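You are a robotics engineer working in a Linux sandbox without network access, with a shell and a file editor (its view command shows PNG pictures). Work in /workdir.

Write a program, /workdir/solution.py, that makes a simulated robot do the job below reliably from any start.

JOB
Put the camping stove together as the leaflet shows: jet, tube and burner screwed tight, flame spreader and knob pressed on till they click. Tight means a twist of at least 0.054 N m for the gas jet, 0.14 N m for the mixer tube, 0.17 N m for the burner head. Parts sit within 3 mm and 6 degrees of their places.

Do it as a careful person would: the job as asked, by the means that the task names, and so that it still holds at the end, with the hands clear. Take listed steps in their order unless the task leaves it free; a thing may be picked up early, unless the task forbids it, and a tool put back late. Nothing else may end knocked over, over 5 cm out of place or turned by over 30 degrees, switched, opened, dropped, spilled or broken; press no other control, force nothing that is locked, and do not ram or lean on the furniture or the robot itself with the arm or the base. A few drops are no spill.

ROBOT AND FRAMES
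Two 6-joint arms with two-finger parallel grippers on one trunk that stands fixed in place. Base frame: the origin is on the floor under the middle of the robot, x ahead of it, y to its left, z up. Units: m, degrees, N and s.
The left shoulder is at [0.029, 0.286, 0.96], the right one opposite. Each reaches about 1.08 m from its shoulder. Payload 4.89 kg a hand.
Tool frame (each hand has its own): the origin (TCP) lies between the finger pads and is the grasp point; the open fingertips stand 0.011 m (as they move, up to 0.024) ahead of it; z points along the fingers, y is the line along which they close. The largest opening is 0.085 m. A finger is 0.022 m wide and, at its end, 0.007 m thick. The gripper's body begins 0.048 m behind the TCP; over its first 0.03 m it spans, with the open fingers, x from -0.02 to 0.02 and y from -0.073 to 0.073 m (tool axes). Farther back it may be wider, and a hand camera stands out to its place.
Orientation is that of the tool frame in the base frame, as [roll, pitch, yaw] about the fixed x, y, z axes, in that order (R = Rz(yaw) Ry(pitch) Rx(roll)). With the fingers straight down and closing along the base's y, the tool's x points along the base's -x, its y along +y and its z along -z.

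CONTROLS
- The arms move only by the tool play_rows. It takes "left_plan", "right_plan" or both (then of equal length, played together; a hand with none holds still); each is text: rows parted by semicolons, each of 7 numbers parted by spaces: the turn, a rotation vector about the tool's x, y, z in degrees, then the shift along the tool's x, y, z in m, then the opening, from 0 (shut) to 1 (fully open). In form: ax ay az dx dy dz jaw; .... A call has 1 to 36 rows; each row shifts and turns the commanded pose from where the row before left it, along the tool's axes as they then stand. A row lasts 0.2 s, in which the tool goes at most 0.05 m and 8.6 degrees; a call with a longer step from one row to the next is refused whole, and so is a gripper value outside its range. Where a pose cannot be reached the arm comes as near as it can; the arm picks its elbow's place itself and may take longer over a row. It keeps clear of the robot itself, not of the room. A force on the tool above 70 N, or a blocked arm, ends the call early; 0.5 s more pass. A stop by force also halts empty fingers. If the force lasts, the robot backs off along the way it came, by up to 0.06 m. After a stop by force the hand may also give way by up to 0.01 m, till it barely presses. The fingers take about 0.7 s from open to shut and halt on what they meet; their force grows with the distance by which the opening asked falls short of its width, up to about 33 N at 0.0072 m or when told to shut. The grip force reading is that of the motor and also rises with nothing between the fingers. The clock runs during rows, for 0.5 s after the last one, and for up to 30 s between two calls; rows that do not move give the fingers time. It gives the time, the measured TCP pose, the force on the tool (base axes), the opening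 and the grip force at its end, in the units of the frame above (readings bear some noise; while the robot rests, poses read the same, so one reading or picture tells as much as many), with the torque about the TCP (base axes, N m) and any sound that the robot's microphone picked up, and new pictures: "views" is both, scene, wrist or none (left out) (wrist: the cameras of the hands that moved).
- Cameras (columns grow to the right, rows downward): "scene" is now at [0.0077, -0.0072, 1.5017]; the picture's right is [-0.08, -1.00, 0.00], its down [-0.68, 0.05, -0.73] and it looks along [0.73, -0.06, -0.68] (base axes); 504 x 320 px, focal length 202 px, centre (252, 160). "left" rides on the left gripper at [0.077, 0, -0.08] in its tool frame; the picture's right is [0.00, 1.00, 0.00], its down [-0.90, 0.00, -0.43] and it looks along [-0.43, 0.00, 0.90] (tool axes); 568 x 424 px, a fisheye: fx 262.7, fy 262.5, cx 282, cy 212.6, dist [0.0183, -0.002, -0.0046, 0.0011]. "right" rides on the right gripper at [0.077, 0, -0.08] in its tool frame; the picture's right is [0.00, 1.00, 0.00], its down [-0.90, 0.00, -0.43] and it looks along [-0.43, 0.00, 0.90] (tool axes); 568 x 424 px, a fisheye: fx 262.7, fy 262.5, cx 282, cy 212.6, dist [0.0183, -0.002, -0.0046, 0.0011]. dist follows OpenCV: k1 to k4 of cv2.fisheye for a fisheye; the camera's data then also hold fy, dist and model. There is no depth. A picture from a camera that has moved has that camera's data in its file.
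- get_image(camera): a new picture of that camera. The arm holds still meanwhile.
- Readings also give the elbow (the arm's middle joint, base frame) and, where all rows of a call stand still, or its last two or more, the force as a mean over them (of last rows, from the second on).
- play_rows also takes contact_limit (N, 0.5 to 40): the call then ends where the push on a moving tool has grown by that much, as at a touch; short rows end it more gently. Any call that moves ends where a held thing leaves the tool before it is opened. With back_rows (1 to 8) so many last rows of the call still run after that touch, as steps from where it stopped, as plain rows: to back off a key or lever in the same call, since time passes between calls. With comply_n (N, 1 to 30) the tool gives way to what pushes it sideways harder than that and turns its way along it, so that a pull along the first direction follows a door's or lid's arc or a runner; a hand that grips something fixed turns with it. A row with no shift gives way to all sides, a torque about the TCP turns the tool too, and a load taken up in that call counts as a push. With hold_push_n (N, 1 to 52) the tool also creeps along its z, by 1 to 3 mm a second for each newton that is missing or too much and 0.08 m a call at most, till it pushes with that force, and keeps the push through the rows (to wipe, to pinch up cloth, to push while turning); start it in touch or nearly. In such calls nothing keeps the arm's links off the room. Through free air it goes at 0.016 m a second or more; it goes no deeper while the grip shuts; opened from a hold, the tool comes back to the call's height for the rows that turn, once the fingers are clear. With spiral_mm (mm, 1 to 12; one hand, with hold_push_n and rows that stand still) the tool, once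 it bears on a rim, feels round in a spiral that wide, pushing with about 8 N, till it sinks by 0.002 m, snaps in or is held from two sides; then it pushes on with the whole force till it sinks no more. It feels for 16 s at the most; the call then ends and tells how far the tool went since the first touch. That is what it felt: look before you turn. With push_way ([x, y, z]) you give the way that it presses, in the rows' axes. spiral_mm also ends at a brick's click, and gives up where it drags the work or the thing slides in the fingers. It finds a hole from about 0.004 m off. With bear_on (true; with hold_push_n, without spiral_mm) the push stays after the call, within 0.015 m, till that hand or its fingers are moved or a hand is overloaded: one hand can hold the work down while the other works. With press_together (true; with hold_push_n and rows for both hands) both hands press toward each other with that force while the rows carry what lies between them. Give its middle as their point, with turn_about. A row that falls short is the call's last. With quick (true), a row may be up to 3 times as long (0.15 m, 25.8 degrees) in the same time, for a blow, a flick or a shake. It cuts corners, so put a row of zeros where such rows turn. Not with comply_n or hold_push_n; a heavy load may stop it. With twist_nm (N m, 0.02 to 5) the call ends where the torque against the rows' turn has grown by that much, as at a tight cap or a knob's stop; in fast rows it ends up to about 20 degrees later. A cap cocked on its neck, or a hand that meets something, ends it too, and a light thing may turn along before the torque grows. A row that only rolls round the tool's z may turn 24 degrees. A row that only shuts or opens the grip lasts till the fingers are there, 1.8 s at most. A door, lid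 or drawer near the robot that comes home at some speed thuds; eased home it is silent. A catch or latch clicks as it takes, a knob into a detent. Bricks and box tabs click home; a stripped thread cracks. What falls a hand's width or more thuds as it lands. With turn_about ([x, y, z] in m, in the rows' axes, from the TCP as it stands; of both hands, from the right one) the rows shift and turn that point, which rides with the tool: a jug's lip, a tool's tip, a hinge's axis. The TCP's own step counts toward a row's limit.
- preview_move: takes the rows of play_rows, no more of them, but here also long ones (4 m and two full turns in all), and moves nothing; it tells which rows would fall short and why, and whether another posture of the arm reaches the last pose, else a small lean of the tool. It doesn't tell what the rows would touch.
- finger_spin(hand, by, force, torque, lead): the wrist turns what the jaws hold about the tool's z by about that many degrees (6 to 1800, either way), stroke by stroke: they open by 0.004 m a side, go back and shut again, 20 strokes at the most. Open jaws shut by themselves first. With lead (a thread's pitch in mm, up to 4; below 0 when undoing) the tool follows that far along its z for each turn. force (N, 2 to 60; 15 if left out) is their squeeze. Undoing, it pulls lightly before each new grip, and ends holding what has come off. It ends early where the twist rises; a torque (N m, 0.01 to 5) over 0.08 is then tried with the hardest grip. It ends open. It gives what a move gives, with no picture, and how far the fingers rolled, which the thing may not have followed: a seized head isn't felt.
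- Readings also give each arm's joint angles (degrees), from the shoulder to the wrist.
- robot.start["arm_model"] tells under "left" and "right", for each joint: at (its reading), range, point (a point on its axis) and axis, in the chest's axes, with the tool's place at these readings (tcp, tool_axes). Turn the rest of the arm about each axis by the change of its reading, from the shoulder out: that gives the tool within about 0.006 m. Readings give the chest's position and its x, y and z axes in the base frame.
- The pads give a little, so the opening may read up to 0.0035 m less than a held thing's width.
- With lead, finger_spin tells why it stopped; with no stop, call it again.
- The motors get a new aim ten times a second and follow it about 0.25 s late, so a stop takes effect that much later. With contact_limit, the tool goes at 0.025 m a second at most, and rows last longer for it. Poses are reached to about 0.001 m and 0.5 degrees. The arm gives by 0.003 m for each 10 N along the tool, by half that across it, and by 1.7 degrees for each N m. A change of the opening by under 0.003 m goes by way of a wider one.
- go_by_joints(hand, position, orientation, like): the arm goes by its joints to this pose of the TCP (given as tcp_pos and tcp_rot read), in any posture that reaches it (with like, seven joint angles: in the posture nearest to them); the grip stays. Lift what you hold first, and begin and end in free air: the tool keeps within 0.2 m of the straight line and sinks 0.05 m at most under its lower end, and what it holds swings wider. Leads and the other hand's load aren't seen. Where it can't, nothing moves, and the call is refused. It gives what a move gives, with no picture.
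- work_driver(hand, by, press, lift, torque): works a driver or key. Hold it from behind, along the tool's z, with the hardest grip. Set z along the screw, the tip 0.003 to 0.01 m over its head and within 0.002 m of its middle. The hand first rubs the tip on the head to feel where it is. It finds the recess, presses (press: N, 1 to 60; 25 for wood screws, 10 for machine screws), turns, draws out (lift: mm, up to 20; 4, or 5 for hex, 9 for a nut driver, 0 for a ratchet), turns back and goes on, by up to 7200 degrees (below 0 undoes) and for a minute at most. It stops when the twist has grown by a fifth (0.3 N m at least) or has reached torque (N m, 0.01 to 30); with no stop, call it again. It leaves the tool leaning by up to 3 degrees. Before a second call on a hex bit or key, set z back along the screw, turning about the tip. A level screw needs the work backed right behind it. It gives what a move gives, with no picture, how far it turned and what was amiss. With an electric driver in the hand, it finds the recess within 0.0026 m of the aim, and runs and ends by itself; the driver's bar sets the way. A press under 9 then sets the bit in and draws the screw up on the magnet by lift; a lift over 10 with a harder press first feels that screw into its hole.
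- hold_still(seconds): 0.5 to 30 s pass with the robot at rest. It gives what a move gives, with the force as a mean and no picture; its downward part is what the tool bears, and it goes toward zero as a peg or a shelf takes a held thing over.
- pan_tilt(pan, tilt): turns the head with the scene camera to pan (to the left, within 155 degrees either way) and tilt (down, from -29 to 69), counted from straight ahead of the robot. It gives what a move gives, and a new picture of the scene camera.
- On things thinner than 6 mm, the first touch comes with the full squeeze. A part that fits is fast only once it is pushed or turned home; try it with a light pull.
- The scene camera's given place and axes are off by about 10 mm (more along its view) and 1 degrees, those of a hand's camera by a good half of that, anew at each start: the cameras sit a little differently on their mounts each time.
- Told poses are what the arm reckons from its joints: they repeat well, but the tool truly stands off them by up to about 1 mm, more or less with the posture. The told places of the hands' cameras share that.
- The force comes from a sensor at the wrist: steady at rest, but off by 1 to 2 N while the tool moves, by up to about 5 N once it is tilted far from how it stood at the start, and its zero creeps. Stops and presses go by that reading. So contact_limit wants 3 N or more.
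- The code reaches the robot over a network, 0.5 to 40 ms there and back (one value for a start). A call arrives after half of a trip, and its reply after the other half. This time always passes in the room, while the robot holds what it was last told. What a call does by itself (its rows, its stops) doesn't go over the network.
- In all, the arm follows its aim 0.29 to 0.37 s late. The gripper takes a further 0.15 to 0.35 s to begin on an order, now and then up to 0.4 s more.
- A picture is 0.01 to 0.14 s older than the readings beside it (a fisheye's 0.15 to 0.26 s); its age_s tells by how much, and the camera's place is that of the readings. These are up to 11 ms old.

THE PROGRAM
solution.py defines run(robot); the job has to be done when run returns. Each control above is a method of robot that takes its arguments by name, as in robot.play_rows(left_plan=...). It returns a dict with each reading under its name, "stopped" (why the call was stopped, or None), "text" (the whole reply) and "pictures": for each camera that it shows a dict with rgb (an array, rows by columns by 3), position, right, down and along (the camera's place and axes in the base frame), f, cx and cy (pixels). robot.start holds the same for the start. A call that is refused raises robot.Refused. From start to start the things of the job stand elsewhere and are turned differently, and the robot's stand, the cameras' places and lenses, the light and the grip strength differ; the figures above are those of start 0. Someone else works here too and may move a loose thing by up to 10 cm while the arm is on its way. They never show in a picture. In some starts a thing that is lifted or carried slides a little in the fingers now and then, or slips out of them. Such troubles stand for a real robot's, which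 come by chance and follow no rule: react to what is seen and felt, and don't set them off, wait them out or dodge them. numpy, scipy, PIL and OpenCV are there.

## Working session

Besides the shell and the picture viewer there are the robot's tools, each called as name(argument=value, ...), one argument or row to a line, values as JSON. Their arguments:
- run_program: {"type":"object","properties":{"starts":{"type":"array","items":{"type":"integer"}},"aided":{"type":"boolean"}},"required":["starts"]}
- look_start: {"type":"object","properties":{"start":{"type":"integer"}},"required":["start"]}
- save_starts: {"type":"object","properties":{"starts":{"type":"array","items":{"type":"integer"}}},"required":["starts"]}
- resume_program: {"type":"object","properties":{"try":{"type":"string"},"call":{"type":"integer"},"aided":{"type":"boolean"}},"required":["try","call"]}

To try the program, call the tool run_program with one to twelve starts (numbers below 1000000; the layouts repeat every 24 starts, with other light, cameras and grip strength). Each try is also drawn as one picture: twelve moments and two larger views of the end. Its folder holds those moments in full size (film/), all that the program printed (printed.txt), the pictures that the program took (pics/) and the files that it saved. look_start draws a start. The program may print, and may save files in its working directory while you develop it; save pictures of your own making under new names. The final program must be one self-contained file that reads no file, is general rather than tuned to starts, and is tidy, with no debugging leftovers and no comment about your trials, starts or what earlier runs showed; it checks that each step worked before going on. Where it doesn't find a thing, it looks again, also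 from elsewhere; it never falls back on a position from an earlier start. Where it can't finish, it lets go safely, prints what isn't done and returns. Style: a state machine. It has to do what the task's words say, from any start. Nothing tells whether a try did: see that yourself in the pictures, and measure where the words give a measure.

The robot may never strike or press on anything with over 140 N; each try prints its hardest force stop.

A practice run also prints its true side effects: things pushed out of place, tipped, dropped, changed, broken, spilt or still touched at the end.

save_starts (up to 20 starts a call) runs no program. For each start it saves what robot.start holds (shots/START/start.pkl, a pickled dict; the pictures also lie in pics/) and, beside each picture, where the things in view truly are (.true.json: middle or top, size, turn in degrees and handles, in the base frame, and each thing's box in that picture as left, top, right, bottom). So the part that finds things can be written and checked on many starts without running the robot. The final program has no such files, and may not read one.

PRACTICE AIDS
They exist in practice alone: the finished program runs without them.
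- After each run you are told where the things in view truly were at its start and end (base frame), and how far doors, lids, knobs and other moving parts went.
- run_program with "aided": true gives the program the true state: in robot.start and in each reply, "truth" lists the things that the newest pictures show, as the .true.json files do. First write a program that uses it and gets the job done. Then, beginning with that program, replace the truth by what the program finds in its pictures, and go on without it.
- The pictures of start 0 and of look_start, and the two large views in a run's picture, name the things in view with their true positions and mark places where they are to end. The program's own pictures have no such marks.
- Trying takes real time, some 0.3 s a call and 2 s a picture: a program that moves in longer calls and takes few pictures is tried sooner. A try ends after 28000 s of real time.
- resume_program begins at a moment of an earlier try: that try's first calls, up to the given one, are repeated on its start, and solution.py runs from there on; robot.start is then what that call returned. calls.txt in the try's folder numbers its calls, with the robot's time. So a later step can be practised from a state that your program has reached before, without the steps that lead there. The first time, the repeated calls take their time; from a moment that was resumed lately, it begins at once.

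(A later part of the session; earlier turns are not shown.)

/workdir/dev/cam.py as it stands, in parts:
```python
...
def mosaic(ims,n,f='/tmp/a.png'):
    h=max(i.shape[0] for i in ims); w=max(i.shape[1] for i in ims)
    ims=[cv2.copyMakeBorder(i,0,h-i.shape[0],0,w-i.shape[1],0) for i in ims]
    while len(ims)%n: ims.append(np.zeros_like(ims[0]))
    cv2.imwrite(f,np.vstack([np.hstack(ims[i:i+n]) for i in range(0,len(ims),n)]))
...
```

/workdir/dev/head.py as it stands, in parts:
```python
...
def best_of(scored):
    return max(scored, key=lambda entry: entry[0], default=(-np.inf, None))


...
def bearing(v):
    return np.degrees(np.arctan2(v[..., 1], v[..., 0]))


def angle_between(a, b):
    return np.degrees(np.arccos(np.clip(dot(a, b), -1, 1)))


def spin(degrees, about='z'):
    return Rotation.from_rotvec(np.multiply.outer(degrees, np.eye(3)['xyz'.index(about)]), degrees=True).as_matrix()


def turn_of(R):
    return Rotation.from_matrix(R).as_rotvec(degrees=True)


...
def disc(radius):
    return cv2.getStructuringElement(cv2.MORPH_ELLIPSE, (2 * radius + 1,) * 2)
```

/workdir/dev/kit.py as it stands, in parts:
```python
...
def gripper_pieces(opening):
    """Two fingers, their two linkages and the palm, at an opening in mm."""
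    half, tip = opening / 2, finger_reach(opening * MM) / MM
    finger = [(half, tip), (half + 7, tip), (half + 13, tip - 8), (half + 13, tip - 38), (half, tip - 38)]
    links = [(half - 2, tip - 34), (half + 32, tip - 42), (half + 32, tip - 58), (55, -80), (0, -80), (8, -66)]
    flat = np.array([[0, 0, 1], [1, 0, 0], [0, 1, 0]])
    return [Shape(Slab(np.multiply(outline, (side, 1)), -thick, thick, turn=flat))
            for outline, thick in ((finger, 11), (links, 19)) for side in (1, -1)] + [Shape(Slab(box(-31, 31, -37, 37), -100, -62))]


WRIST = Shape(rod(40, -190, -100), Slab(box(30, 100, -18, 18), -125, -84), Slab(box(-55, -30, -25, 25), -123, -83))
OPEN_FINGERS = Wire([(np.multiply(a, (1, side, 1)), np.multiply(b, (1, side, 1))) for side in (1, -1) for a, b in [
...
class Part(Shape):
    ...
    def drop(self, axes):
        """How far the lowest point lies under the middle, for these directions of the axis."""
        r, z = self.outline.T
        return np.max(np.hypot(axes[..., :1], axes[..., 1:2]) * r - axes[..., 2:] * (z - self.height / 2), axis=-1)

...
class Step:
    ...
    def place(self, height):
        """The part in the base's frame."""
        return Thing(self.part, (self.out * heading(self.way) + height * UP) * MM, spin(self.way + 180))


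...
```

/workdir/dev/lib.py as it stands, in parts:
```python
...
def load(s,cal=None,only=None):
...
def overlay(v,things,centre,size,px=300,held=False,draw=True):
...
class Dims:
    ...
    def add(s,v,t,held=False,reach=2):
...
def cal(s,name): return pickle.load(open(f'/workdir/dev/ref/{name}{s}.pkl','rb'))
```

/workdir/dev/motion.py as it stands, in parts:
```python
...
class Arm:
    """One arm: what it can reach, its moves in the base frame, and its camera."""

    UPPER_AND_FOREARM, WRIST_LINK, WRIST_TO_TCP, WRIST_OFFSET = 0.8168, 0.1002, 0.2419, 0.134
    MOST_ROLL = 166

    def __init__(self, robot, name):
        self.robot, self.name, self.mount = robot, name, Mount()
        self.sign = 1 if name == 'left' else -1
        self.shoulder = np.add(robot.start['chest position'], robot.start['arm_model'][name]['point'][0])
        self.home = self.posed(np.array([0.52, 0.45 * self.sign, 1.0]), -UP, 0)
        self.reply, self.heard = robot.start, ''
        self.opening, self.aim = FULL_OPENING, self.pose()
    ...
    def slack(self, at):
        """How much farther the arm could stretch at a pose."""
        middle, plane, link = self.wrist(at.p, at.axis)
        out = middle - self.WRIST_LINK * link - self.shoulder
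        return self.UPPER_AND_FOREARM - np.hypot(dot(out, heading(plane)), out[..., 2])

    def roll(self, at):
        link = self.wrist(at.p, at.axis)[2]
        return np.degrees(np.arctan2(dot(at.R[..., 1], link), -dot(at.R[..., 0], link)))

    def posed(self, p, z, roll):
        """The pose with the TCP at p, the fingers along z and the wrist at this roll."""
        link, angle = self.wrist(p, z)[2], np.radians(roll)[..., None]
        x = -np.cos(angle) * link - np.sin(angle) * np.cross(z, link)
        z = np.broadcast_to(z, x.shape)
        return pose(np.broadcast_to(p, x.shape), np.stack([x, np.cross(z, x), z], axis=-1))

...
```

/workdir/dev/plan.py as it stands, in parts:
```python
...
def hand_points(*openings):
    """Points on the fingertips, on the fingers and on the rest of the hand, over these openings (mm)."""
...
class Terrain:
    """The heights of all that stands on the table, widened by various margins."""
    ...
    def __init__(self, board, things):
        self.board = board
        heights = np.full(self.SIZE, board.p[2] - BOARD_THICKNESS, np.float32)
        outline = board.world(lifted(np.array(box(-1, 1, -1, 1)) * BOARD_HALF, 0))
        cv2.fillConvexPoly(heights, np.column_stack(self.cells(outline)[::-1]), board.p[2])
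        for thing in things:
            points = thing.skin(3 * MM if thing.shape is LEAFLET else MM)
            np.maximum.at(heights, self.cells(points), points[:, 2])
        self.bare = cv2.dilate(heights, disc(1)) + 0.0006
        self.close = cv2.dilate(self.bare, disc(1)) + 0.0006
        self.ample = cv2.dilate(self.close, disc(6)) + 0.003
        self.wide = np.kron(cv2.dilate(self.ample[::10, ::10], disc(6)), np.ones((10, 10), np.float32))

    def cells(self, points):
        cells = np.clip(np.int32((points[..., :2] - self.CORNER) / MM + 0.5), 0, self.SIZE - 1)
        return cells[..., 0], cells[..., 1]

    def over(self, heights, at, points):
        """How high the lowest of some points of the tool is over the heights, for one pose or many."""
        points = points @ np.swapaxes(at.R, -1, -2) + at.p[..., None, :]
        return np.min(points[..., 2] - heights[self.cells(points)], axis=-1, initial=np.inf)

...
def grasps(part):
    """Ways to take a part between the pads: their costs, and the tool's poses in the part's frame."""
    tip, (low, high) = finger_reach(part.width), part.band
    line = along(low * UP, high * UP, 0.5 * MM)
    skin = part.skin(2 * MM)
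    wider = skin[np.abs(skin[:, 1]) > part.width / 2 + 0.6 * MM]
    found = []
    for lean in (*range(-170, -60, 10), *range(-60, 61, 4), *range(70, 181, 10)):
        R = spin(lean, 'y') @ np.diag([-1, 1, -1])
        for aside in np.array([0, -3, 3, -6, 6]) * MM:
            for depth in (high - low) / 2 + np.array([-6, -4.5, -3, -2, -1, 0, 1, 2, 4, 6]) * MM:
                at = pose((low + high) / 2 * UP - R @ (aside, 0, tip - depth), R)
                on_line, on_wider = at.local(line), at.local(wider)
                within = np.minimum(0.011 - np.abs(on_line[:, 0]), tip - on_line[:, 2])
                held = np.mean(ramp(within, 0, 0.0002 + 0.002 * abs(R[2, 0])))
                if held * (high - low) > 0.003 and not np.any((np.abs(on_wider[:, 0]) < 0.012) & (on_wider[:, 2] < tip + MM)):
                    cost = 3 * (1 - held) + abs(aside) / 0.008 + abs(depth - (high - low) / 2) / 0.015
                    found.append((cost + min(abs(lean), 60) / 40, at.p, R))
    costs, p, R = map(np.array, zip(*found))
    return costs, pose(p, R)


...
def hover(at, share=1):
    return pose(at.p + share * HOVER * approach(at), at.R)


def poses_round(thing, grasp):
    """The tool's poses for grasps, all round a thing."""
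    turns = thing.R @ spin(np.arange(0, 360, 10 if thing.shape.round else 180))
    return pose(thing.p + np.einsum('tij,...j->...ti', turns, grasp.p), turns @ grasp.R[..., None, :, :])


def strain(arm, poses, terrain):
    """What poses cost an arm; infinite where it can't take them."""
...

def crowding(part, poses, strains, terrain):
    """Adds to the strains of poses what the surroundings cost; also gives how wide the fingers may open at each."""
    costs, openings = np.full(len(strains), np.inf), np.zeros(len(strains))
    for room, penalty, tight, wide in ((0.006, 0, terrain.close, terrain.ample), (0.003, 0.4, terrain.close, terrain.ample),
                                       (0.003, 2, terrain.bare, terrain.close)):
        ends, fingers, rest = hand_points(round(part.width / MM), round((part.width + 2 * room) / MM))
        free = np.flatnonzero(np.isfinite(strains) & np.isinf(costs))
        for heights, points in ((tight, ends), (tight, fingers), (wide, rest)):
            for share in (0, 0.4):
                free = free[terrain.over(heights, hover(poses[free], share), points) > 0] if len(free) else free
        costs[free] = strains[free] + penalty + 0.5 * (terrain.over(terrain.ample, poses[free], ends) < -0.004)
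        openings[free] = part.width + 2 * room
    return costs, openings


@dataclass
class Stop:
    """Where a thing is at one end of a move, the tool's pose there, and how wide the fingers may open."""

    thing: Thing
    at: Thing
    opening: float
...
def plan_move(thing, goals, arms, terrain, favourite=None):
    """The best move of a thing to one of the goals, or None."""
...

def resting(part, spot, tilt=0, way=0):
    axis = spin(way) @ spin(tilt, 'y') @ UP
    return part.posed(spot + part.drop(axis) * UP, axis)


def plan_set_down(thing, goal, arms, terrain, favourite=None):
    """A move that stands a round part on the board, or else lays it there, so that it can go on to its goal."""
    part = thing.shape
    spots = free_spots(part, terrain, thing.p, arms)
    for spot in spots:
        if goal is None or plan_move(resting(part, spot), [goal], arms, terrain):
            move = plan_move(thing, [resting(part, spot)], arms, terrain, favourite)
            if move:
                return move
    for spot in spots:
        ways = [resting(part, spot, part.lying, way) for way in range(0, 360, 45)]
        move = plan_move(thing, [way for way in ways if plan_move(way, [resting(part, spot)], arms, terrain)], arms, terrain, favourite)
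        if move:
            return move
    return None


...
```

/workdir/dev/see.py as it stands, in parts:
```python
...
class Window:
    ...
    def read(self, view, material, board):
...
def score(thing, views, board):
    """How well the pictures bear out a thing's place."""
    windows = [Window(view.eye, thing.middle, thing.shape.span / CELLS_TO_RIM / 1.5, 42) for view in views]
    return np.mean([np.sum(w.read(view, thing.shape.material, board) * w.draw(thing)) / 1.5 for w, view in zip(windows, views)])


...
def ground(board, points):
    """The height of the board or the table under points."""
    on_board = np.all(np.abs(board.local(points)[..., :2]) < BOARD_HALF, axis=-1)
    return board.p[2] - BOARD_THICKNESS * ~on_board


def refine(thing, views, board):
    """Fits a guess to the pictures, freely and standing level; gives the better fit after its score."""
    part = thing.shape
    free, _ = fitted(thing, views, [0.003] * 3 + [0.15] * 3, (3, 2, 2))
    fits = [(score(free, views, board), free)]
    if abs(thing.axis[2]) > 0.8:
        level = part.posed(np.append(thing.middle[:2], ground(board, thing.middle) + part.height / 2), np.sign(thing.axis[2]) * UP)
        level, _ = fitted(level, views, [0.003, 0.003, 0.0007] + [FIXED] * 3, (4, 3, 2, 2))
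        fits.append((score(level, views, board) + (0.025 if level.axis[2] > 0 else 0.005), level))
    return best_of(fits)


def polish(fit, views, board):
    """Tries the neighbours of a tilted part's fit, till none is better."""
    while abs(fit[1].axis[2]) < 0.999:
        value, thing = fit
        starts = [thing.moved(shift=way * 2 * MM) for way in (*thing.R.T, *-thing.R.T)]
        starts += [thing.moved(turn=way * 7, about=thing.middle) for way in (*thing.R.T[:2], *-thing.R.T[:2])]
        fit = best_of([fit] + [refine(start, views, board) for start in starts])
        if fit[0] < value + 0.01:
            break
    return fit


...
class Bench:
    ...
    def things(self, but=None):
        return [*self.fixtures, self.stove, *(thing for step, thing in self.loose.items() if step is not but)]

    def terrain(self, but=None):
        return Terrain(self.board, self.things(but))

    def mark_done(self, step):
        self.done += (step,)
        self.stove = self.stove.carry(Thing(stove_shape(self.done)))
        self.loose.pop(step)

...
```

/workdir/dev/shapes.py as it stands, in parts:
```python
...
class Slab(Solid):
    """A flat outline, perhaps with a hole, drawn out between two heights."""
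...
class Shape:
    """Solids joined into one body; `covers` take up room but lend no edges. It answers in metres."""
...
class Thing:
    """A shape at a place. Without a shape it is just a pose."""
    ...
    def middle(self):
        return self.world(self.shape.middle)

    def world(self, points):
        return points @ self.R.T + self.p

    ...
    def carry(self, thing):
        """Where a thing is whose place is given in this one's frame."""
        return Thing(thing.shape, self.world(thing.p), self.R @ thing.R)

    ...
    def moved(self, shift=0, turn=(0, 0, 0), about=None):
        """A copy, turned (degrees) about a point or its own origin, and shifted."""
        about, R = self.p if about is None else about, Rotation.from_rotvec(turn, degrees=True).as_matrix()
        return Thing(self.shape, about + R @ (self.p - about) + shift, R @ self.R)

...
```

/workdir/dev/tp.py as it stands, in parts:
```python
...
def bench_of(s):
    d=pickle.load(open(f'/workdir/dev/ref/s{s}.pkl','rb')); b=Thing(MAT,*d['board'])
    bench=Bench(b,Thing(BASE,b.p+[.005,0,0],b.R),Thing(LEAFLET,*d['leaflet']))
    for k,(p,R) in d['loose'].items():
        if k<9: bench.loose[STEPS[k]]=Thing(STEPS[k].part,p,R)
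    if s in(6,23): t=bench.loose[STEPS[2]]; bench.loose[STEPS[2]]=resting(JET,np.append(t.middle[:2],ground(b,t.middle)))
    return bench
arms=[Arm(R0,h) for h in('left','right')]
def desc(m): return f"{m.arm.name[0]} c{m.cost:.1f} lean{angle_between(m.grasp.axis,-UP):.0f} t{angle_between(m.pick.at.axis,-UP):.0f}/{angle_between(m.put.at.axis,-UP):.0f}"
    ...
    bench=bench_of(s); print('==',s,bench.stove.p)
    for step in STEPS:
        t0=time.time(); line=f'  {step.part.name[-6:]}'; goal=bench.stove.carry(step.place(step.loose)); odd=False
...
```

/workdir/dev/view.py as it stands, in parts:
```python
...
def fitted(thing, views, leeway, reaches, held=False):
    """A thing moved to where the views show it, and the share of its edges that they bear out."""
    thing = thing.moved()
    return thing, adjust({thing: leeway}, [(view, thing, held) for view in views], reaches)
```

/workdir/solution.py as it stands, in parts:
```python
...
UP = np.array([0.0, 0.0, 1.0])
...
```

View /tmp/a.png

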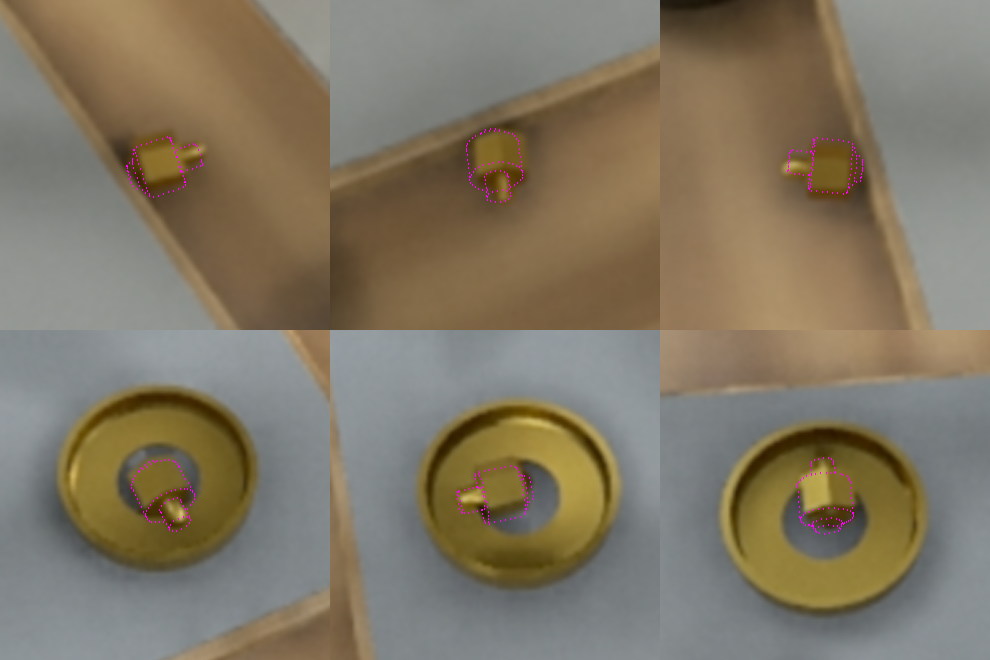

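```bash
cd /workdir/dev; python - <<'E'
s=open('plan.py').read()
s=s.replace("np.array([0, -3, 3, -6, 6]) * MM","np.arange(-9, 10, 3) * MM")
open('plan.py','w').write(s)
s=open('motion.py').read()
s=s.replace("MOST_ROLL = 166","MOST_ROLL = 173")
open('motion.py','w').write(s)
s=open('see.py').read()
a=s.index('def refine('); b=s.index('def polish')
s=s[:a]+'''def resting(part, spot, tilt=0, way=0):
    axis = spin(way) @ spin(tilt, 'y') @ UP
    return part.posed(spot + part.drop(axis) * UP, axis)


def refine(thing, views, board):
    """Fits a guess to the pictures, freely and as it would rest on level ground; gives the better fit after its score."""
    part = thing.shape
    free, _ = fitted(thing, views, [0.003] * 3 + [0.15] * 3, (3, 2, 2))
    fits = [(score(free, views, board), free)]
    for tilt, bonus in ((0, 0.025), (part.lying, 0.015), (180, 0.005)):
        if abs(angle_between(thing.axis, UP) - tilt) < 30:
            level = resting(part, np.append(thing.middle[:2], ground(board, thing.middle)), tilt, bearing(thing.axis))
            level, _ = fitted(level, views, [0.003, 0.003, 0.0007, FIXED, FIXED, 0.15], (4, 3, 2, 2))
            fits.append((score(level, views, board) + bonus, level))
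    return best_of(fits)


'''+s[b:]
open('see.py','w').write(s)
s=open('plan.py').read()
a=s.index('def resting('); b=s.index('def plan_set_down')
s=s[:a]+s[b:]
open('plan.py','w').write(s)
E
cat > /tmp/x.py <<'E'
import sys; sys.path.insert(0,'/workdir/dev')
from tp import *
seen=set()
for s in range(24):
    b=bench_of(s); key=tuple(np.round(b.stove.p[:2]*20-[.6,0]))
    if key in seen: continue
    seen.add(key); print('==',s,b.stove.p)
    for st in STEPS[:9]: b.mark_done(st)
    for st in STEPS[9:]:
        goal=b.stove.carry(st.place(st.loose)); line=f'  {st.way}'
        for k,o in enumerate(STEPS[9:]):
            th=b.loose[o]; T=Terrain(b.board,b.things(o)); m=plan_move(th,[goal],arms,T)
            if m: line+=f' | {k} '+desc(m)
            else:
                stand=th.moved(turn=180*UP); a,c=plan_move(th,[stand],arms,T),plan_move(stand,[goal],arms,T)
                line+=f' | {k} RELAY '+(desc(a)+' > '+desc(c) if a and c else '-')
        print(line,flush=True)
E
cat > /tmp/y.py <<'E'
import sys; sys.path.insert(0,'/workdir/dev')
from tp import *
b=bench_of(2)
for st in STEPS[:8]: b.mark_done(st)
st=STEPS[8]; T=b.terrain(st); th=b.loose[st]
c,g=grasps(KNOB); P=poses_round(th,g); S=strain(arms[1],P,T); ok=np.isfinite(S); print(ok.sum()); at=P[ok]
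ends,fingers,rest=hand_points(25,31)
out=[]
for k in range(0,len(at.p),200):
    a=at[k:k+200]; out.append(np.c_[T.over(T.bare,a,ends),T.over(T.bare,a,fingers),T.over(T.bare,a,rest),T.over(T.close,a,rest),angle_between(a.axis,-UP)/1000,bearing(-a.axis)/1000,np.abs(arms[1].roll(a))/1000]*1000)
out=np.vstack(out); out=out[(out[:,0]>0)&(out[:,1]>0)]; print(out[np.argsort(-out[:,2])[:8]])
print(b.fixtures[0].p*1000)
b=bench_of(21); st=STEPS[2]; t=b.loose[st]; th=resting(JET,np.append(t.middle[:2],.74),90,bearing(t.axis)); T=b.terrain(st); goal=b.stove.carry(st.place(st.loose)); t0=time.time()
m=plan_move(th,[goal],arms,T); print(m and desc(m),time.time()-t0); m=plan_set_down(th,goal,arms,T); print(m and desc(m),time.time()-t0)
E
export OMP_NUM_THREADS=1 OPENBLAS_NUM_THREADS=1
(python /tmp/x.py > /tmp/o1 2>&1 & python /tmp/y.py > /tmp/o2 2>&1; wait); cat /tmp/o1 /tmp/o2
```

```text
== 0 [ 0.83 -0.1   0.75]
  0 | 0 r c0.7 lean0 t0/0 | 1 r c0.7 lean0 t0/0 | 2 r c0.7 lean0 t0/0
  120 | 0 r c0.4 lean0 t0/0 | 1 r c0.4 lean0 t0/0 | 2 r c0.4 lean0 t0/0
  240 | 0 r c0.4 lean0 t0/0 | 1 r c0.4 lean0 t0/0 | 2 r c0.4 lean0 t0/0
== 1 [ 0.83 -0.05  0.75]
  0 | 0 r c0.9 lean4 t4/4 | 1 r c0.9 lean4 t4/4 | 2 r c0.9 lean4 t4/4
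  120 | 0 r c0.4 lean0 t0/0 | 1 r c0.4 lean0 t0/0 | 2 r c0.4 lean0 t0/0
  240 | 0 r c0.4 lean0 t0/0 | 1 r c0.4 lean0 t0/0 | 2 r c0.4 lean0 t0/0
== 2 [ 0.88 -0.1   0.75]
  0 | 0 RELAY - | 1 RELAY - | 2 RELAY -
  120 | 0 r c0.4 lean0 t0/0 | 1 r c0.4 lean0 t0/0 | 2 r c0.5 lean0 t0/0
  240 | 0 r c0.4 lean0 t0/0 | 1 r c0.4 lean0 t0/0 | 2 r c0.5 lean0 t0/0
== 3 [0.88 0.05 0.75]
  0 | 0 RELAY r c1.0 lean0 t0/0 > r c2.3 lean28 t28/28 | 1 RELAY - | 2 RELAY -
  120 | 0 l c4.9 lean44 t44/44 | 1 l c2.8 lean32 t32/32 | 2 l c2.1 lean24 t24/24
  240 | 0 r c0.7 lean4 t4/4 | 1 r c0.9 lean8 t8/8 | 2 r c1.1 lean8 t8/8
== 4 [ 0.88 -0.    0.75]
  0 | 0 RELAY - | 1 RELAY r c1.0 lean0 t0/0 > r c1.7 lean20 t20/20 | 2 RELAY -
  120 | 0 RELAY - | 1 l c4.7 lean44 t44/44 | 2 l c2.8 lean32 t32/32
  240 | 0 r c0.4 lean0 t0/0 | 1 r c0.6 lean0 t0/0 | 2 r c0.8 lean4 t4/4
== 6 [ 0.83 -0.    0.75]
  0 | 0 r c1.2 lean8 t8/8 | 1 r c1.3 lean8 t8/8 | 2 r c1.7 lean8 t8/8
  120 | 0 r c0.4 lean0 t0/0 | 1 r c0.4 lean0 t0/0 | 2 r c0.4 lean0 t0/0
  240 | 0 r c0.4 lean0 t0/0 | 1 r c0.4 lean0 t0/0 | 2 r c0.4 lean0 t0/0
== 10 [ 0.78 -0.1   0.75]
  0 | 0 r c0.5 lean0 t0/0 | 1 r c0.5 lean0 t0/0 | 2 r c0.5 lean0 t0/0
  120 | 0 r c0.4 lean0 t0/0 | 1 r c0.4 lean0 t0/0 | 2 r c0.4 lean0 t0/0
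  240 | 0 r c0.4 lean0 t0/0 | 1 r c0.4 lean0 t0/0 | 2 r c0.4 lean0 t0/0
== 14 [0.78 0.   0.75]
  0 | 0 r c0.6 lean0 t0/0 | 1 r c0.6 lean0 t0/0 | 2 r c0.6 lean0 t0/0
  120 | 0 r c0.4 lean0 t0/0 | 1 r c0.4 lean0 t0/0 | 2 r c0.4 lean0 t0/0
  240 | 0 r c0.4 lean0 t0/0 | 1 r c0.4 lean0 t0/0 | 2 r c0.4 lean0 t0/0
== 15 [ 0.83 -0.15  0.75]
  0 | 0 r c0.5 lean0 t0/0 | 1 r c0.5 lean0 t0/0 | 2 r c0.5 lean0 t0/0
  120 | 0 r c0.4 lean0 t0/0 | 1 r c0.4 lean0 t0/0 | 2 r c0.4 lean0 t0/0
  240 | 0 r c0.4 lean0 t0/0 | 1 r c0.4 lean0 t0/0 | 2 r c0.4 lean0 t0/0
== 17 [ 0.88 -0.05  0.75]
  0 | 0 RELAY - | 1 RELAY - | 2 RELAY r c1.0 lean0 t0/0 > r c1.4 lean12 t12/12
  120 | 0 r c0.6 lean0 t0/0 | 1 r c0.7 lean0 t0/0 | 2 r c0.9 lean0 t0/0
  240 | 0 r c0.4 lean0 t0/0 | 1 r c0.4 lean0 t0/0 | 2 r c0.6 lean0 t0/0
== 21 [ 0.78 -0.05  0.75]
  0 | 0 r c0.5 lean0 t0/0 | 1 r c0.5 lean0 t0/0 | 2 r c0.5 lean0 t0/0
  120 | 0 r c0.4 lean0 t0/0 | 1 r c0.4 lean0 t0/0 | 2 r c0.4 lean0 t0/0
  240 | 0 r c0.4 lean0 t0/0 | 1 r c0.4 lean0 t0/0 | 2 r c0.4 lean0 t0/0
14778
[[   8.96   10.36    4.51  -22.56   16.   -143.15  147.69]
 [   7.64    8.95   -0.94   -5.46   12.   -163.15  168.48]
 [  10.61   12.01   -1.49   -7.3    16.   -153.15  158.29]
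 [   7.64    8.95   -1.85  -21.06   12.   -143.15  147.56]
 [   9.78   11.19   -2.31   -8.11   16.   -153.15  158.22]
 [   6.18    7.48   -2.41   -6.93   12.   -163.15  168.49]
 [   7.02    8.32   -2.48  -21.67   12.   -163.15  168.45]
 [   7.64    8.95   -2.64  -20.44   12.   -163.15   11.52]]
[1048.   -112.    739.89]
None 1.137697696685791
None 93.65482878684998
```

```bash
cd /workdir/dev; python - <<'E'
s=open('plan.py').read()
s=s.replace("np.arange(-9, 10, 3) * MM","np.array([0, -3, 3, -6, 6, -9, 9, -11.5, 11.5]) * MM")
open('plan.py','w').write(s)
s=open('kit.py').read()
s=s.replace("for outline, thick in ((finger, 11), (links, 19)) for side in (1, -1)] + [Shape(Slab(box(-31, 31, -37, 37), -100, -62))]","for outline, thick in ((finger, 11), (links, 19.5)) for side in (1, -1)]")
s=s.replace("Two fingers, their two linkages and the palm,","Two fingers and their two linkages,")
s=s.replace("WRIST = Shape(rod(40, -190, -100), Slab","WRIST = Shape(rod(39, -190, -100), Slab(box(-31, 31, -37, 37), -100, -79),\n              Slab")
s=s.replace("(55, -80), (0, -80), (8, -66)]","(55, -80), (0, -80), (0, -60)]")
open('kit.py','w').write(s)
E
python /tmp/y.py
cat > /tmp/z.py <<'E'
import sys; sys.path.insert(0,'/workdir/dev')
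from tp import *
V,_,TT=load(2,'a',only=['valve knob'])
ims=[np.uint8(v.rgb[:,:,::-1]*(0.55+0.45*v.free[...,None])) for v in V[:1]]
mosaic(ims,1)
E
python /tmp/z.py
```

```text
16179
[[   7.51    8.92    3.06   -8.66   16.   -143.15  147.7 ]
 [   6.07    7.48    1.62  -10.11   16.   -143.15  147.72]
 [   8.96   10.36    1.13   -7.22   16.   -143.15  147.69]
 [   9.78   11.82   -0.66   -5.39   16.   -133.15  137.3 ]
 [   7.64    8.95   -0.94   -5.46   12.   -163.15  168.48]
 [  10.61   12.01   -1.49   -7.3    16.   -153.15  158.29]
 [   6.7     8.89   -1.91  -14.3    20.   -143.15  147.9 ]
 [   9.78   11.19   -2.31   -8.11   16.   -153.15  158.22]]
[1048.   -112.    739.89]
None 1.1182808876037598
None 76.32565999031067
```

View /tmp/a.png

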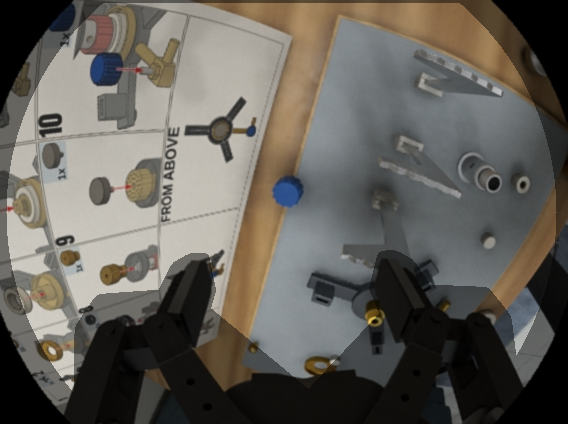

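```bash
cd /workdir/dev; cat > /tmp/y.py <<'E'
import sys; sys.path.insert(0,'/workdir/dev')
from tp import *
def why(part,th,T,arm,w0,w1,n=8):
    c,g=grasps(part); P=poses_round(th,g); S=strain(arm,P,T); ok=np.isfinite(S); print(ok.sum()); at=P[ok]; gi=np.argwhere(ok)[:,0]
    ends,fingers,rest=hand_points(w0,w1); out=[]
    for k in range(0,len(at.p),200):
        a=at[k:k+200]; out.append(np.c_[T.over(T.bare,a,ends),T.over(T.bare,a,fingers),T.over(T.bare,a,rest),T.over(T.close,a,rest),angle_between(a.axis,-UP)/1000,bearing(-a.axis)/1000,arm.roll(a)/1000,arm.slack(a)]*1000)
    out=np.vstack(out); m=out[:,:3].min(1)
    for k in np.argsort(-m)[:n]:
        pts=np.vstack([ends,fingers,rest]); W=at[k].world(pts); d=W[:,2]-T.close[T.cells(W)]; print(out[k],'pt',pts[d.argmin()]*1000,W[d.argmin()]*1000,'grasp',g.p[gi[k]]*1000)
b=bench_of(2)
for st in STEPS[:8]: b.mark_done(st)
st=STEPS[8]; why(KNOB,b.loose[st],b.terrain(st),arms[1],25,31)
b=bench_of(21); st=STEPS[2]; t=b.loose[st]; th=resting(JET,np.append(t.middle[:2],.74),90,bearing(t.axis)); print(b.board.p*1000,th.middle*1000); why(JET,th,b.terrain(st),arms[0],13,19)
E
python /tmp/y.py
```

```text
16179
[   7.51    8.92    3.06   -8.66   16.   -143.15  147.7    16.99] pt [-48.75 -25.   -83.  ] [ 928.95 -212.96  851.74] grasp [ 3.67  0.   33.68]
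[   6.07    7.48    1.62  -10.11   16.   -143.15  147.72   16.68] pt [-48.75 -25.   -83.  ] [ 929.28 -212.71  850.3 ] grasp [ 3.25  0.   32.23]
[   8.96   10.36    1.13   -7.22   16.   -143.15  147.69   17.31] pt [-48.75 -25.   -83.  ] [ 928.62 -213.21  853.18] grasp [ 4.08  0.   35.12]
[   9.78   11.82   -0.66   -5.39   16.   -133.15  137.3     9.17] pt [-31.   -21.14 -79.  ] [ 951.16 -212.98  855.05] grasp [ 1.2   0.   35.94]
[   7.64    8.95   -0.94   -5.46   12.   -163.15  168.48   14.33] pt [-55.   0. -83.] [ 924.03 -212.76  854.94] grasp [11.12  0.   33.47]
[  10.61   12.01   -1.49   -7.3    16.   -153.15  158.29   15.26] pt [-55. -10. -83.] [ 932.09 -213.47  853.11] grasp [-1.69  0.   36.77]
[   6.7     8.89   -1.91  -14.3    20.   -143.15  147.9    26.14] pt [-48.75 -25.   -83.  ] [ 929.26 -212.72  846.1 ] grasp [-1.18  0.   33.06]
[   9.78   11.19   -2.31   -8.11   16.   -153.15  158.22   18.12] pt [-55. -20. -83.] [ 925.   -205.85  852.28] grasp [ 1.2   0.   35.94]
[775.19 -49.56 751.56] [635.4   54.84 746.4 ]
12991
[ -0.62  -1.57  18.63  18.03  22.88 -45.49 169.23 141.92] pt [ 11.   -14.75  24.6 ] [642.83  68.23 746.69] grasp [24.21  0.   10.49]
[  -1.8    -0.92   27.61   27.01   21.34 -107.11  -12.94  221.18] pt [-11.    11.75  24.74] [642.58  64.55 749.52] grasp [-23.49   0.     2.25]
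[  -1.8    -0.92   27.61   27.01   21.34 -107.11  167.06  221.18] pt [ 11.   -11.75  24.74] [642.58  64.55 749.52] grasp [23.49  0.    2.25]
[ -0.78  -2.01   6.7    5.21  31.88 -35.92 168.55  94.54] pt [ 11.  -16.5  24.6] [642.89  70.04 746.88] grasp [23.98  0.   14.7 ]
[ -2.31  -1.94   6.8    6.2   43.23 -29.43 -11.95  41.83] pt [-11.   17.5  21.6] [643.2   70.83 747.72] grasp [-21.25   0.    18.27]
[ -2.34   0.15  19.28  18.68  41.32 176.08  -0.28 364.9 ] pt [ 5.5  14.75 24.6 ] [642.64  67.85 748.79] grasp [-21.85   0.     0.75]
[ -2.39  -1.63   9.02   8.42  39.41 -31.24 -11.81  59.39] pt [-11.   17.5  21.6] [643.34  70.78 747.78] grasp [-21.69   0.    16.77]
[ -2.44  -1.33  11.12  10.52  35.62 -33.36 -11.64  77.39] pt [-11.    17.5   23.26] [642.66  71.26 746.49] grasp [-22.02   0.    15.25]
```

```bash
cd /workdir/dev; python - <<'E'
s=open('plan.py').read()
a=s.index('    for room, penalty, tight, wide in'); b=s.index('@dataclass\nclass Stop')
s=s[:a]+'''    free = np.flatnonzero(np.isfinite(strains))
    for room, penalty, tight, wide in ((0.002, 5, terrain.bare, terrain.bare), (0.003, 2, terrain.snug, terrain.close),
                                       (0.003, 0.4, terrain.close, terrain.ample), (0.006, 0, terrain.close, terrain.ample)):
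        ends, fingers, rest = hand_points(round(part.width / MM), round((part.width + 2 * room) / MM))
        for heights, points in ((tight, ends), (wide, rest), (tight, fingers)):
            for share in (0, 0.4):
                free = free[terrain.over(heights, hover(poses[free], share), points) > 0]
                if not len(free):
                    return costs, openings
        costs[free] = strains[free] + penalty + 0.5 * (terrain.over(terrain.ample, poses[free], ends) < -0.004)
        openings[free] = part.width + 2 * room
    return costs, openings


'''+s[b:]
s=s.replace('''        self.bare = cv2.dilate(heights, disc(1)) + 0.0006
        self.close = cv2.dilate(self.bare, disc(1)) + 0.0006
''','''        self.bare = cv2.morphologyEx(heights, cv2.MORPH_CLOSE, disc(2)) + 0.0004
        self.snug = cv2.dilate(self.bare, disc(1)) + 0.0004
        self.close = cv2.dilate(self.snug, disc(1)) + 0.0004
''')
open('plan.py','w').write(s)
E
export OMP_NUM_THREADS=1 OPENBLAS_NUM_THREADS=1
sed -i "s/    if s in(6,23)/    t=bench.loose[STEPS[2]]\n    if abs(t.axis[2])<.3: bench.loose[STEPS[2]]=resting(JET,np.append(t.middle[:2],ground(b,t.middle)),90,bearing(t.axis))\n    if s in(6,23)/; s/    for step in STEPS:/    for step in STEPS[:9]:/" tp.py
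(timeout 560 python tp.py 2 7 9 10 8 3 6 > /tmp/o1 2>&1 & timeout 560 python tp.py 21 13 14 20 22 18 > /tmp/o2 2>&1; wait); cat /tmp/o1 /tmp/o2
```

```text
== 2 [ 0.88 -0.1   0.75]
  g dish DIRECT r c2.8 lean12 t12/12 1s
  as jet DIRECT l c2.3 lean20 t20/20 | stroke r lean0 300 3s
  r tube DIRECT r c0.6 lean0 t0/0 | stroke r lean0 300 10s
  collar DIRECT r c2.5 lean0 t0/0 15s
  e knob DIRECT r c6.5 lean16 t16/16 5s
== 7 [ 0.83 -0.05  0.75]
  as jet DIRECT l c7.2 lean36 t54/36 | stroke r lean0 300 1s
  r tube DIRECT l c0.8 lean0 t0/0 | stroke r lean0 300 5s
  collar DIRECT r c2.5 lean0 t0/0 17s
== 9 [ 0.83 -0.    0.75]
  as jet DIRECT r c7.8 lean32 t58/32 | stroke r lean0 300 2s
  r tube DIRECT l c0.7 lean0 t0/0 | stroke r lean0 300 4s
  collar DIRECT l c2.5 lean0 t0/0 12s
== 10 [ 0.78 -0.1   0.75]
  as jet DIRECT r c8.1 lean32 t58/32 | stroke r lean0 300 2s
  r tube DIRECT r c0.6 lean0 t0/0 | stroke r lean0 300 4s
  collar DIRECT r c2.5 lean0 t0/0 14s
== 8 [ 0.88 -0.1   0.75]
  g dish DIRECT l c3.0 lean16 t16/16 1s
  r tube DIRECT r c0.7 lean0 t0/0 | stroke r lean0 300 12s
  collar DIRECT l c3.5 lean16 t16/16 3s
  r head DOWN90 r c7.2 lean140 t40/50 DIRECT l c5.1 lean36 t54/36 | stroke r lean0 300 16s
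== 3 [0.88 0.05 0.75]
  collar DIRECT l c2.6 lean0 t0/0 13s
  r head DIRECT r c3.4 lean16 t53/16 | stroke l lean0 300 1s
== 6 [ 0.83 -0.    0.75]
  r tube DIRECT l c5.2 lean40 t48/40 | stroke r lean0 300 5s
  collar DIRECT l c3.4 lean24 t14/24 25s
== 21 [ 0.78 -0.05  0.75]
  as jet DIRECT l c18.8 lean48 t43/48 | stroke l lean0 300 1s
  r tube DIRECT l c0.6 lean0 t0/0 | stroke l lean0 300 4s
  collar DIRECT l c2.5 lean0 t0/0 14s
== 13 [ 0.88 -0.1   0.75]
  as jet DIRECT r c7.2 lean36 t54/36 | stroke r lean0 300 3s
  r tube DIRECT l c2.0 lean16 t16/16 | stroke r lean0 300 10s
  collar DIRECT l c3.5 lean24 t24/24 2s
  reader DIRECT r c3.1 lean24 t24/24 2s
== 14 [0.78 0.   0.75]
  as jet DIRECT l c7.5 lean36 t54/36 | stroke r lean0 300 2s
  r tube DIRECT l c0.6 lean4 t4/4 | stroke r lean0 300 4s
  collar DIRECT l c3.3 lean24 t25/24 19s
  r head DIRECT r c4.4 lean40 t29/40 | stroke r lean0 300 2s
== 20 [0.78 0.   0.75]
  as jet DIRECT l c8.8 lean32 t58/32 | stroke r lean0 300 1s
  r tube DIRECT r c1.0 lean4 t4/4 | stroke r lean0 300 6s
  collar DIRECT l c2.5 lean0 t0/0 8s
== 22 [ 0.83 -0.05  0.75]
  r tube DIRECT r c1.4 lean8 t8/8 | stroke r lean0 300 5s
  collar DIRECT l c2.6 lean0 t0/0 14s
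  reader DOWN90 l c7.2 lean130 t50/40 DIRECT r c8.4 lean60 t30/60 18s
== 18 [ 0.88 -0.    0.75]
  as jet DIRECT l c0.8 lean4 t4/4 | stroke r lean8 120 2s
  r tube DIRECT l c1.2 lean8 t8/8 | stroke r lean8 120 13s
  collar DIRECT l c2.9 lean4 t4/4 11s
  r head DIRECT r c3.2 lean16 t50/16 | stroke l lean8 120 3s
```

```bash
cd /workdir/dev; python - <<'E'
s=open('plan.py').read()
a=s.index('def crowding('); b=s.index('@dataclass\nclass Stop')
s=s[:a]+'''def crowding(part, poses, strains, terrain):
    """Adds to the strains of poses what the surroundings cost; also gives how wide the fingers may open at each."""
    def clear(chosen, room, tight, wide):
        ends, fingers, rest = hand_points(round(part.width / MM), round((part.width + 2 * room) / MM))
        for heights, points in ((tight, ends), (wide, rest), (tight, fingers)):
            for share in (0, 0.4):
                chosen = chosen[terrain.over(heights, hover(poses[chosen], share), points) > 0] if len(chosen) else chosen
        return chosen

    costs, openings = np.full(len(strains), np.inf), np.zeros(len(strains))
    possible = clear(np.flatnonzero(np.isfinite(strains)), 0.002, terrain.bare, terrain.bare)
    costs[possible], openings[possible] = strains[possible] + 5, part.width + 0.004
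    for room, penalty, tight, wide in ((0.006, 0, terrain.close, terrain.ample), (0.003, 0.5, terrain.close, terrain.ample),
                                       (0.003, 2, terrain.snug, terrain.close)):
        free = clear(possible, room, tight, wide)
        costs[free], openings[free] = strains[free] + penalty, part.width + 2 * room
        possible = np.setdiff1d(possible, free)
    return costs, openings


'''+s[b:]
open('plan.py','w').write(s)
E
export OMP_NUM_THREADS=1 OPENBLAS_NUM_THREADS=1
(timeout 560 python tp.py 2 7 9 8 0 > /tmp/o1 2>&1 & timeout 560 python tp.py 21 13 20 22 > /tmp/o2 2>&1; wait); cat /tmp/o1 /tmp/o2
cat > /tmp/x.py <<'E'
import sys; sys.path.insert(0,'/workdir/dev')
from tp import *
ims=[]
for s in range(0,24,2):
    V,_,TT=load(s,'a',only=['supports']); B=cal(s,'a')['board']
    if not V: continue
    b=Thing(MAT,*B[V[0].name]); line=f'{s}'
    hold,w=fitted(b.carry(Thing(HOLDERS)),V,[.001,.001,.0005,FIXED,FIXED,.003],(3,2,2)); line+=f' holders {(hold.p-b.p)*1000} {w:.2f}'
    ths=[]
    for a in HOLDER_PLACES:
        t0=hold.carry(Thing(SUPPORT,a*MM)); t,w=fitted(t0,V,[.0005,.0005,.0003,.04,.04,.04],(8,5,3,2,2)); ths.append(t)
        off=t0.moved(shift=[.02,.026,0]); _,w2=fitted(off,V,[.0005,.0005,.0003,.04,.04,.04],(8,5,3,2,2))
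        line+=f' | {(t.p-t0.p)*1000} {turn_of(t.R)} {w:.2f}/{w2:.2f} sc {score(t,V,b):.2f}'
    print(line); 
    if s in(0,8): ims+=[overlay(v,ths,ths[1].middle,.2,400) for v in V]; print([(k,t['centre'],t['yaw'],t['tilt']) for k,t in TT.items() if k.startswith('pot')])
mosaic(ims,3)
E
python /tmp/x.py
```

```text
== 2 [ 0.88 -0.1   0.75]
  g dish DIRECT r c2.7 lean12 t12/12 1s
  e knob DIRECT r c6.5 lean16 t16/16 4s
== 7 [ 0.83 -0.05  0.75]
  as jet DIRECT l c6.7 lean36 t54/36 | stroke r lean0 300 1s
== 9 [ 0.83 -0.    0.75]
  as jet DIRECT l c7.6 lean36 t54/36 | stroke r lean0 300 1s
== 8 [ 0.88 -0.1   0.75]
  g dish DIRECT l c3.0 lean16 t16/16 1s
  r head DOWN90 r c7.2 lean140 t40/50 DIRECT l c5.1 lean36 t54/36 | stroke r lean0 300 15s
== 0 [ 0.83 -0.1   0.75]
== 21 [ 0.78 -0.05  0.75]
  as jet DIRECT l c17.8 lean48 t43/48 | stroke l lean0 300 1s
== 13 [ 0.88 -0.1   0.75]
  as jet DIRECT r c6.7 lean36 t54/36 | stroke r lean0 300 3s
  collar DIRECT l c2.5 lean20 t20/20 1s
  reader DIRECT r c3.1 lean24 t24/24 2s
== 20 [0.78 0.   0.75]
  as jet DIRECT l c8.4 lean32 t58/32 | stroke r lean0 300 2s
== 22 [ 0.83 -0.05  0.75]
  reader DOWN90 l c7.2 lean130 t50/40 DIRECT r c8.4 lean60 t30/60 16s
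0 holders [-0.29 -0.28 -0.28] 0.22 | [ 0.07 -0.08  0.01] [ 0.16 -0.22 -3.84] 0.25/0.05 sc 0.15 | [ 0.27 -0.68  0.08] [ 0.13 -0.22  3.22] 0.23/0.08 sc 0.11 | [-0.14 -0.17  0.02] [ 1.12  0.07 -0.46] 0.36/0.03 sc 0.18
[('pot support-0.21', [0.882, -0.211, 0.805], 180.0, 1), ('pot support-0.26', [0.882, -0.263, 0.805], 180.0, 1), ('pot support-0.32', [0.882, -0.315, 0.805], 180.0, 1)]
2 holders [ 0.11 -0.3  -0.29] 0.22 | [0.14 0.17 0.02] [-1.4   0.05  0.63] 0.31/0.08 sc 0.14 | [-0.19  0.88 -0.07] [0.32 0.81 0.29] 0.20/0.06 sc 0.11 | [-0.03  0.56 -0.22] [ 0.3   0.08 -0.19] 0.25/0.04 sc 0.16
4 holders [-0.02  0.3  -0.21] 0.19 | [-0.01 -0.11  0.08] [-0.07 -0.05 -3.73] 0.24/0.05 sc 0.14 | [0.23 0.47 0.01] [ 1.05 -0.07  3.43] 0.18/0.05 sc 0.11 | [-0.23 -0.45 -0.06] [ 0.94  0.21 -0.56] 0.28/0.03 sc 0.17
6 holders [-0.32  0.16  0.03] 0.22 | [0.22 0.24 0.04] [ 1.08 -0.13 -0.92] 0.26/0.05 sc 0.14 | [ 0.37 -0.16 -0.04] [ 1.14 -0.09  0.35] 0.30/0.07 sc 0.11 | [-0.07 -0.16 -0.02] [ 1.15  0.2  -0.54] 0.34/0.06 sc 0.16
8 holders [-0.47 -0.17 -0.28] 0.26 | [ 0.06 -0.91 -0.08] [-0.99 -0.07  0.38] 0.22/0.06 sc 0.11 | [ 0.24 -0.03 -0.13] [ 0.96 -0.12  1.03] 0.25/0.03 sc 0.10 | [ 0.03 -0.19 -0.19] [ 1.1  -0.   -0.23] 0.35/0.09 sc 0.16
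[('pot support-0.21', [0.932, -0.211, 0.805], 180.0, 1), ('pot support-0.26', [0.932, -0.263, 0.805], 180.0, 1), ('pot support-0.32', [0.932, -0.315, 0.805], 180.0, 1)]
10 holders [-0.21  0.28 -0.2 ] 0.22 | [ 0.14 -0.23  0.08] [-0.24  0.15 -4.13] 0.24/0.08 sc 0.13 | [ 0.44 -0.02 -0.01] [ 1.11  0.05 -0.2 ] 0.27/0.05 sc 0.11 | [-0.08 -0.18 -0.  ] [ 1.06  0.25 -0.21] 0.31/0.05 sc 0.18
12 holders [ 0.05  0.09 -0.1 ] 0.21 | [0.2  0.05 0.04] [ 0.15 -0.03 -3.81] 0.28/0.02 sc 0.14 | [ 0.19  0.01 -0.01] [1.24 0.17 1.65] 0.29/0.06 sc 0.12 | [-0.08 -0.21  0.03] [ 1.15  0.23 -1.05] 0.33/0.03 sc 0.17
14 holders [-0.04  0.01 -0.11] 0.24 | [-0.07 -0.56  0.05] [-0.67  0.24 -0.04] 0.25/0.05 sc 0.11 | [ 0.18 -0.82  0.03] [-0.45  0.11  0.68] 0.22/0.08 sc 0.09 | [ 0.02 -0.05 -0.  ] [ 1.36  0.15 -0.16] 0.35/0.09 sc 0.14
16 holders [-0.23 -0.   -0.19] 0.22 | [ 0.68  0.14 -0.09] [ 0.52 -0.56 -2.65] 0.27/0.08 sc 0.14 | [ 0.38 -0.38  0.34] [ 1.   -0.1   0.19] 0.34/0.05 sc 0.12 | [-0.52  0.05  0.28] [ 1.12  0.43 -0.11] 0.34/0.04 sc 0.18
18 holders [ 0.01  0.45 -0.21] 0.18 | [ 0.36  0.1  -0.09] [ 0.56 -0.23 -2.08] 0.23/0.03 sc 0.14 | [-0.28  0.04 -0.05] [-0.38  0.41 -0.24] 0.15/0.07 sc 0.10 | [-0.19 -0.02 -0.11] [ 1.13  0.22 -0.12] 0.26/0.05 sc 0.17
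20 holders [-0.3  -0.29 -0.05] 0.25 | [ 0.38 -0.12 -0.17] [ 0.47 -0.43 -2.85] 0.23/0.03 sc 0.14 | [-0.06 -0.94 -0.03] [-0.46  0.17  1.18] 0.21/0.08 sc 0.10 | [-0.3  -0.63  0.15] [-0.26  0.15  1.1 ] 0.16/0.05 sc 0.14
22 holders [ 0.29  0.2  -0.12] 0.19 | [-0.05 -0.14 -0.1 ] [ 0.12 -0.08 -3.77] 0.23/0.06 sc 0.13 | [-0.04 -0.33 -0.16] [-0.41 -0.18 -0.16] 0.18/0.08 sc 0.08 | [-0.47 -0.29 -0.24] [-0.39  0.43 -0.2 ] 0.16/0.05 sc 0.13
```

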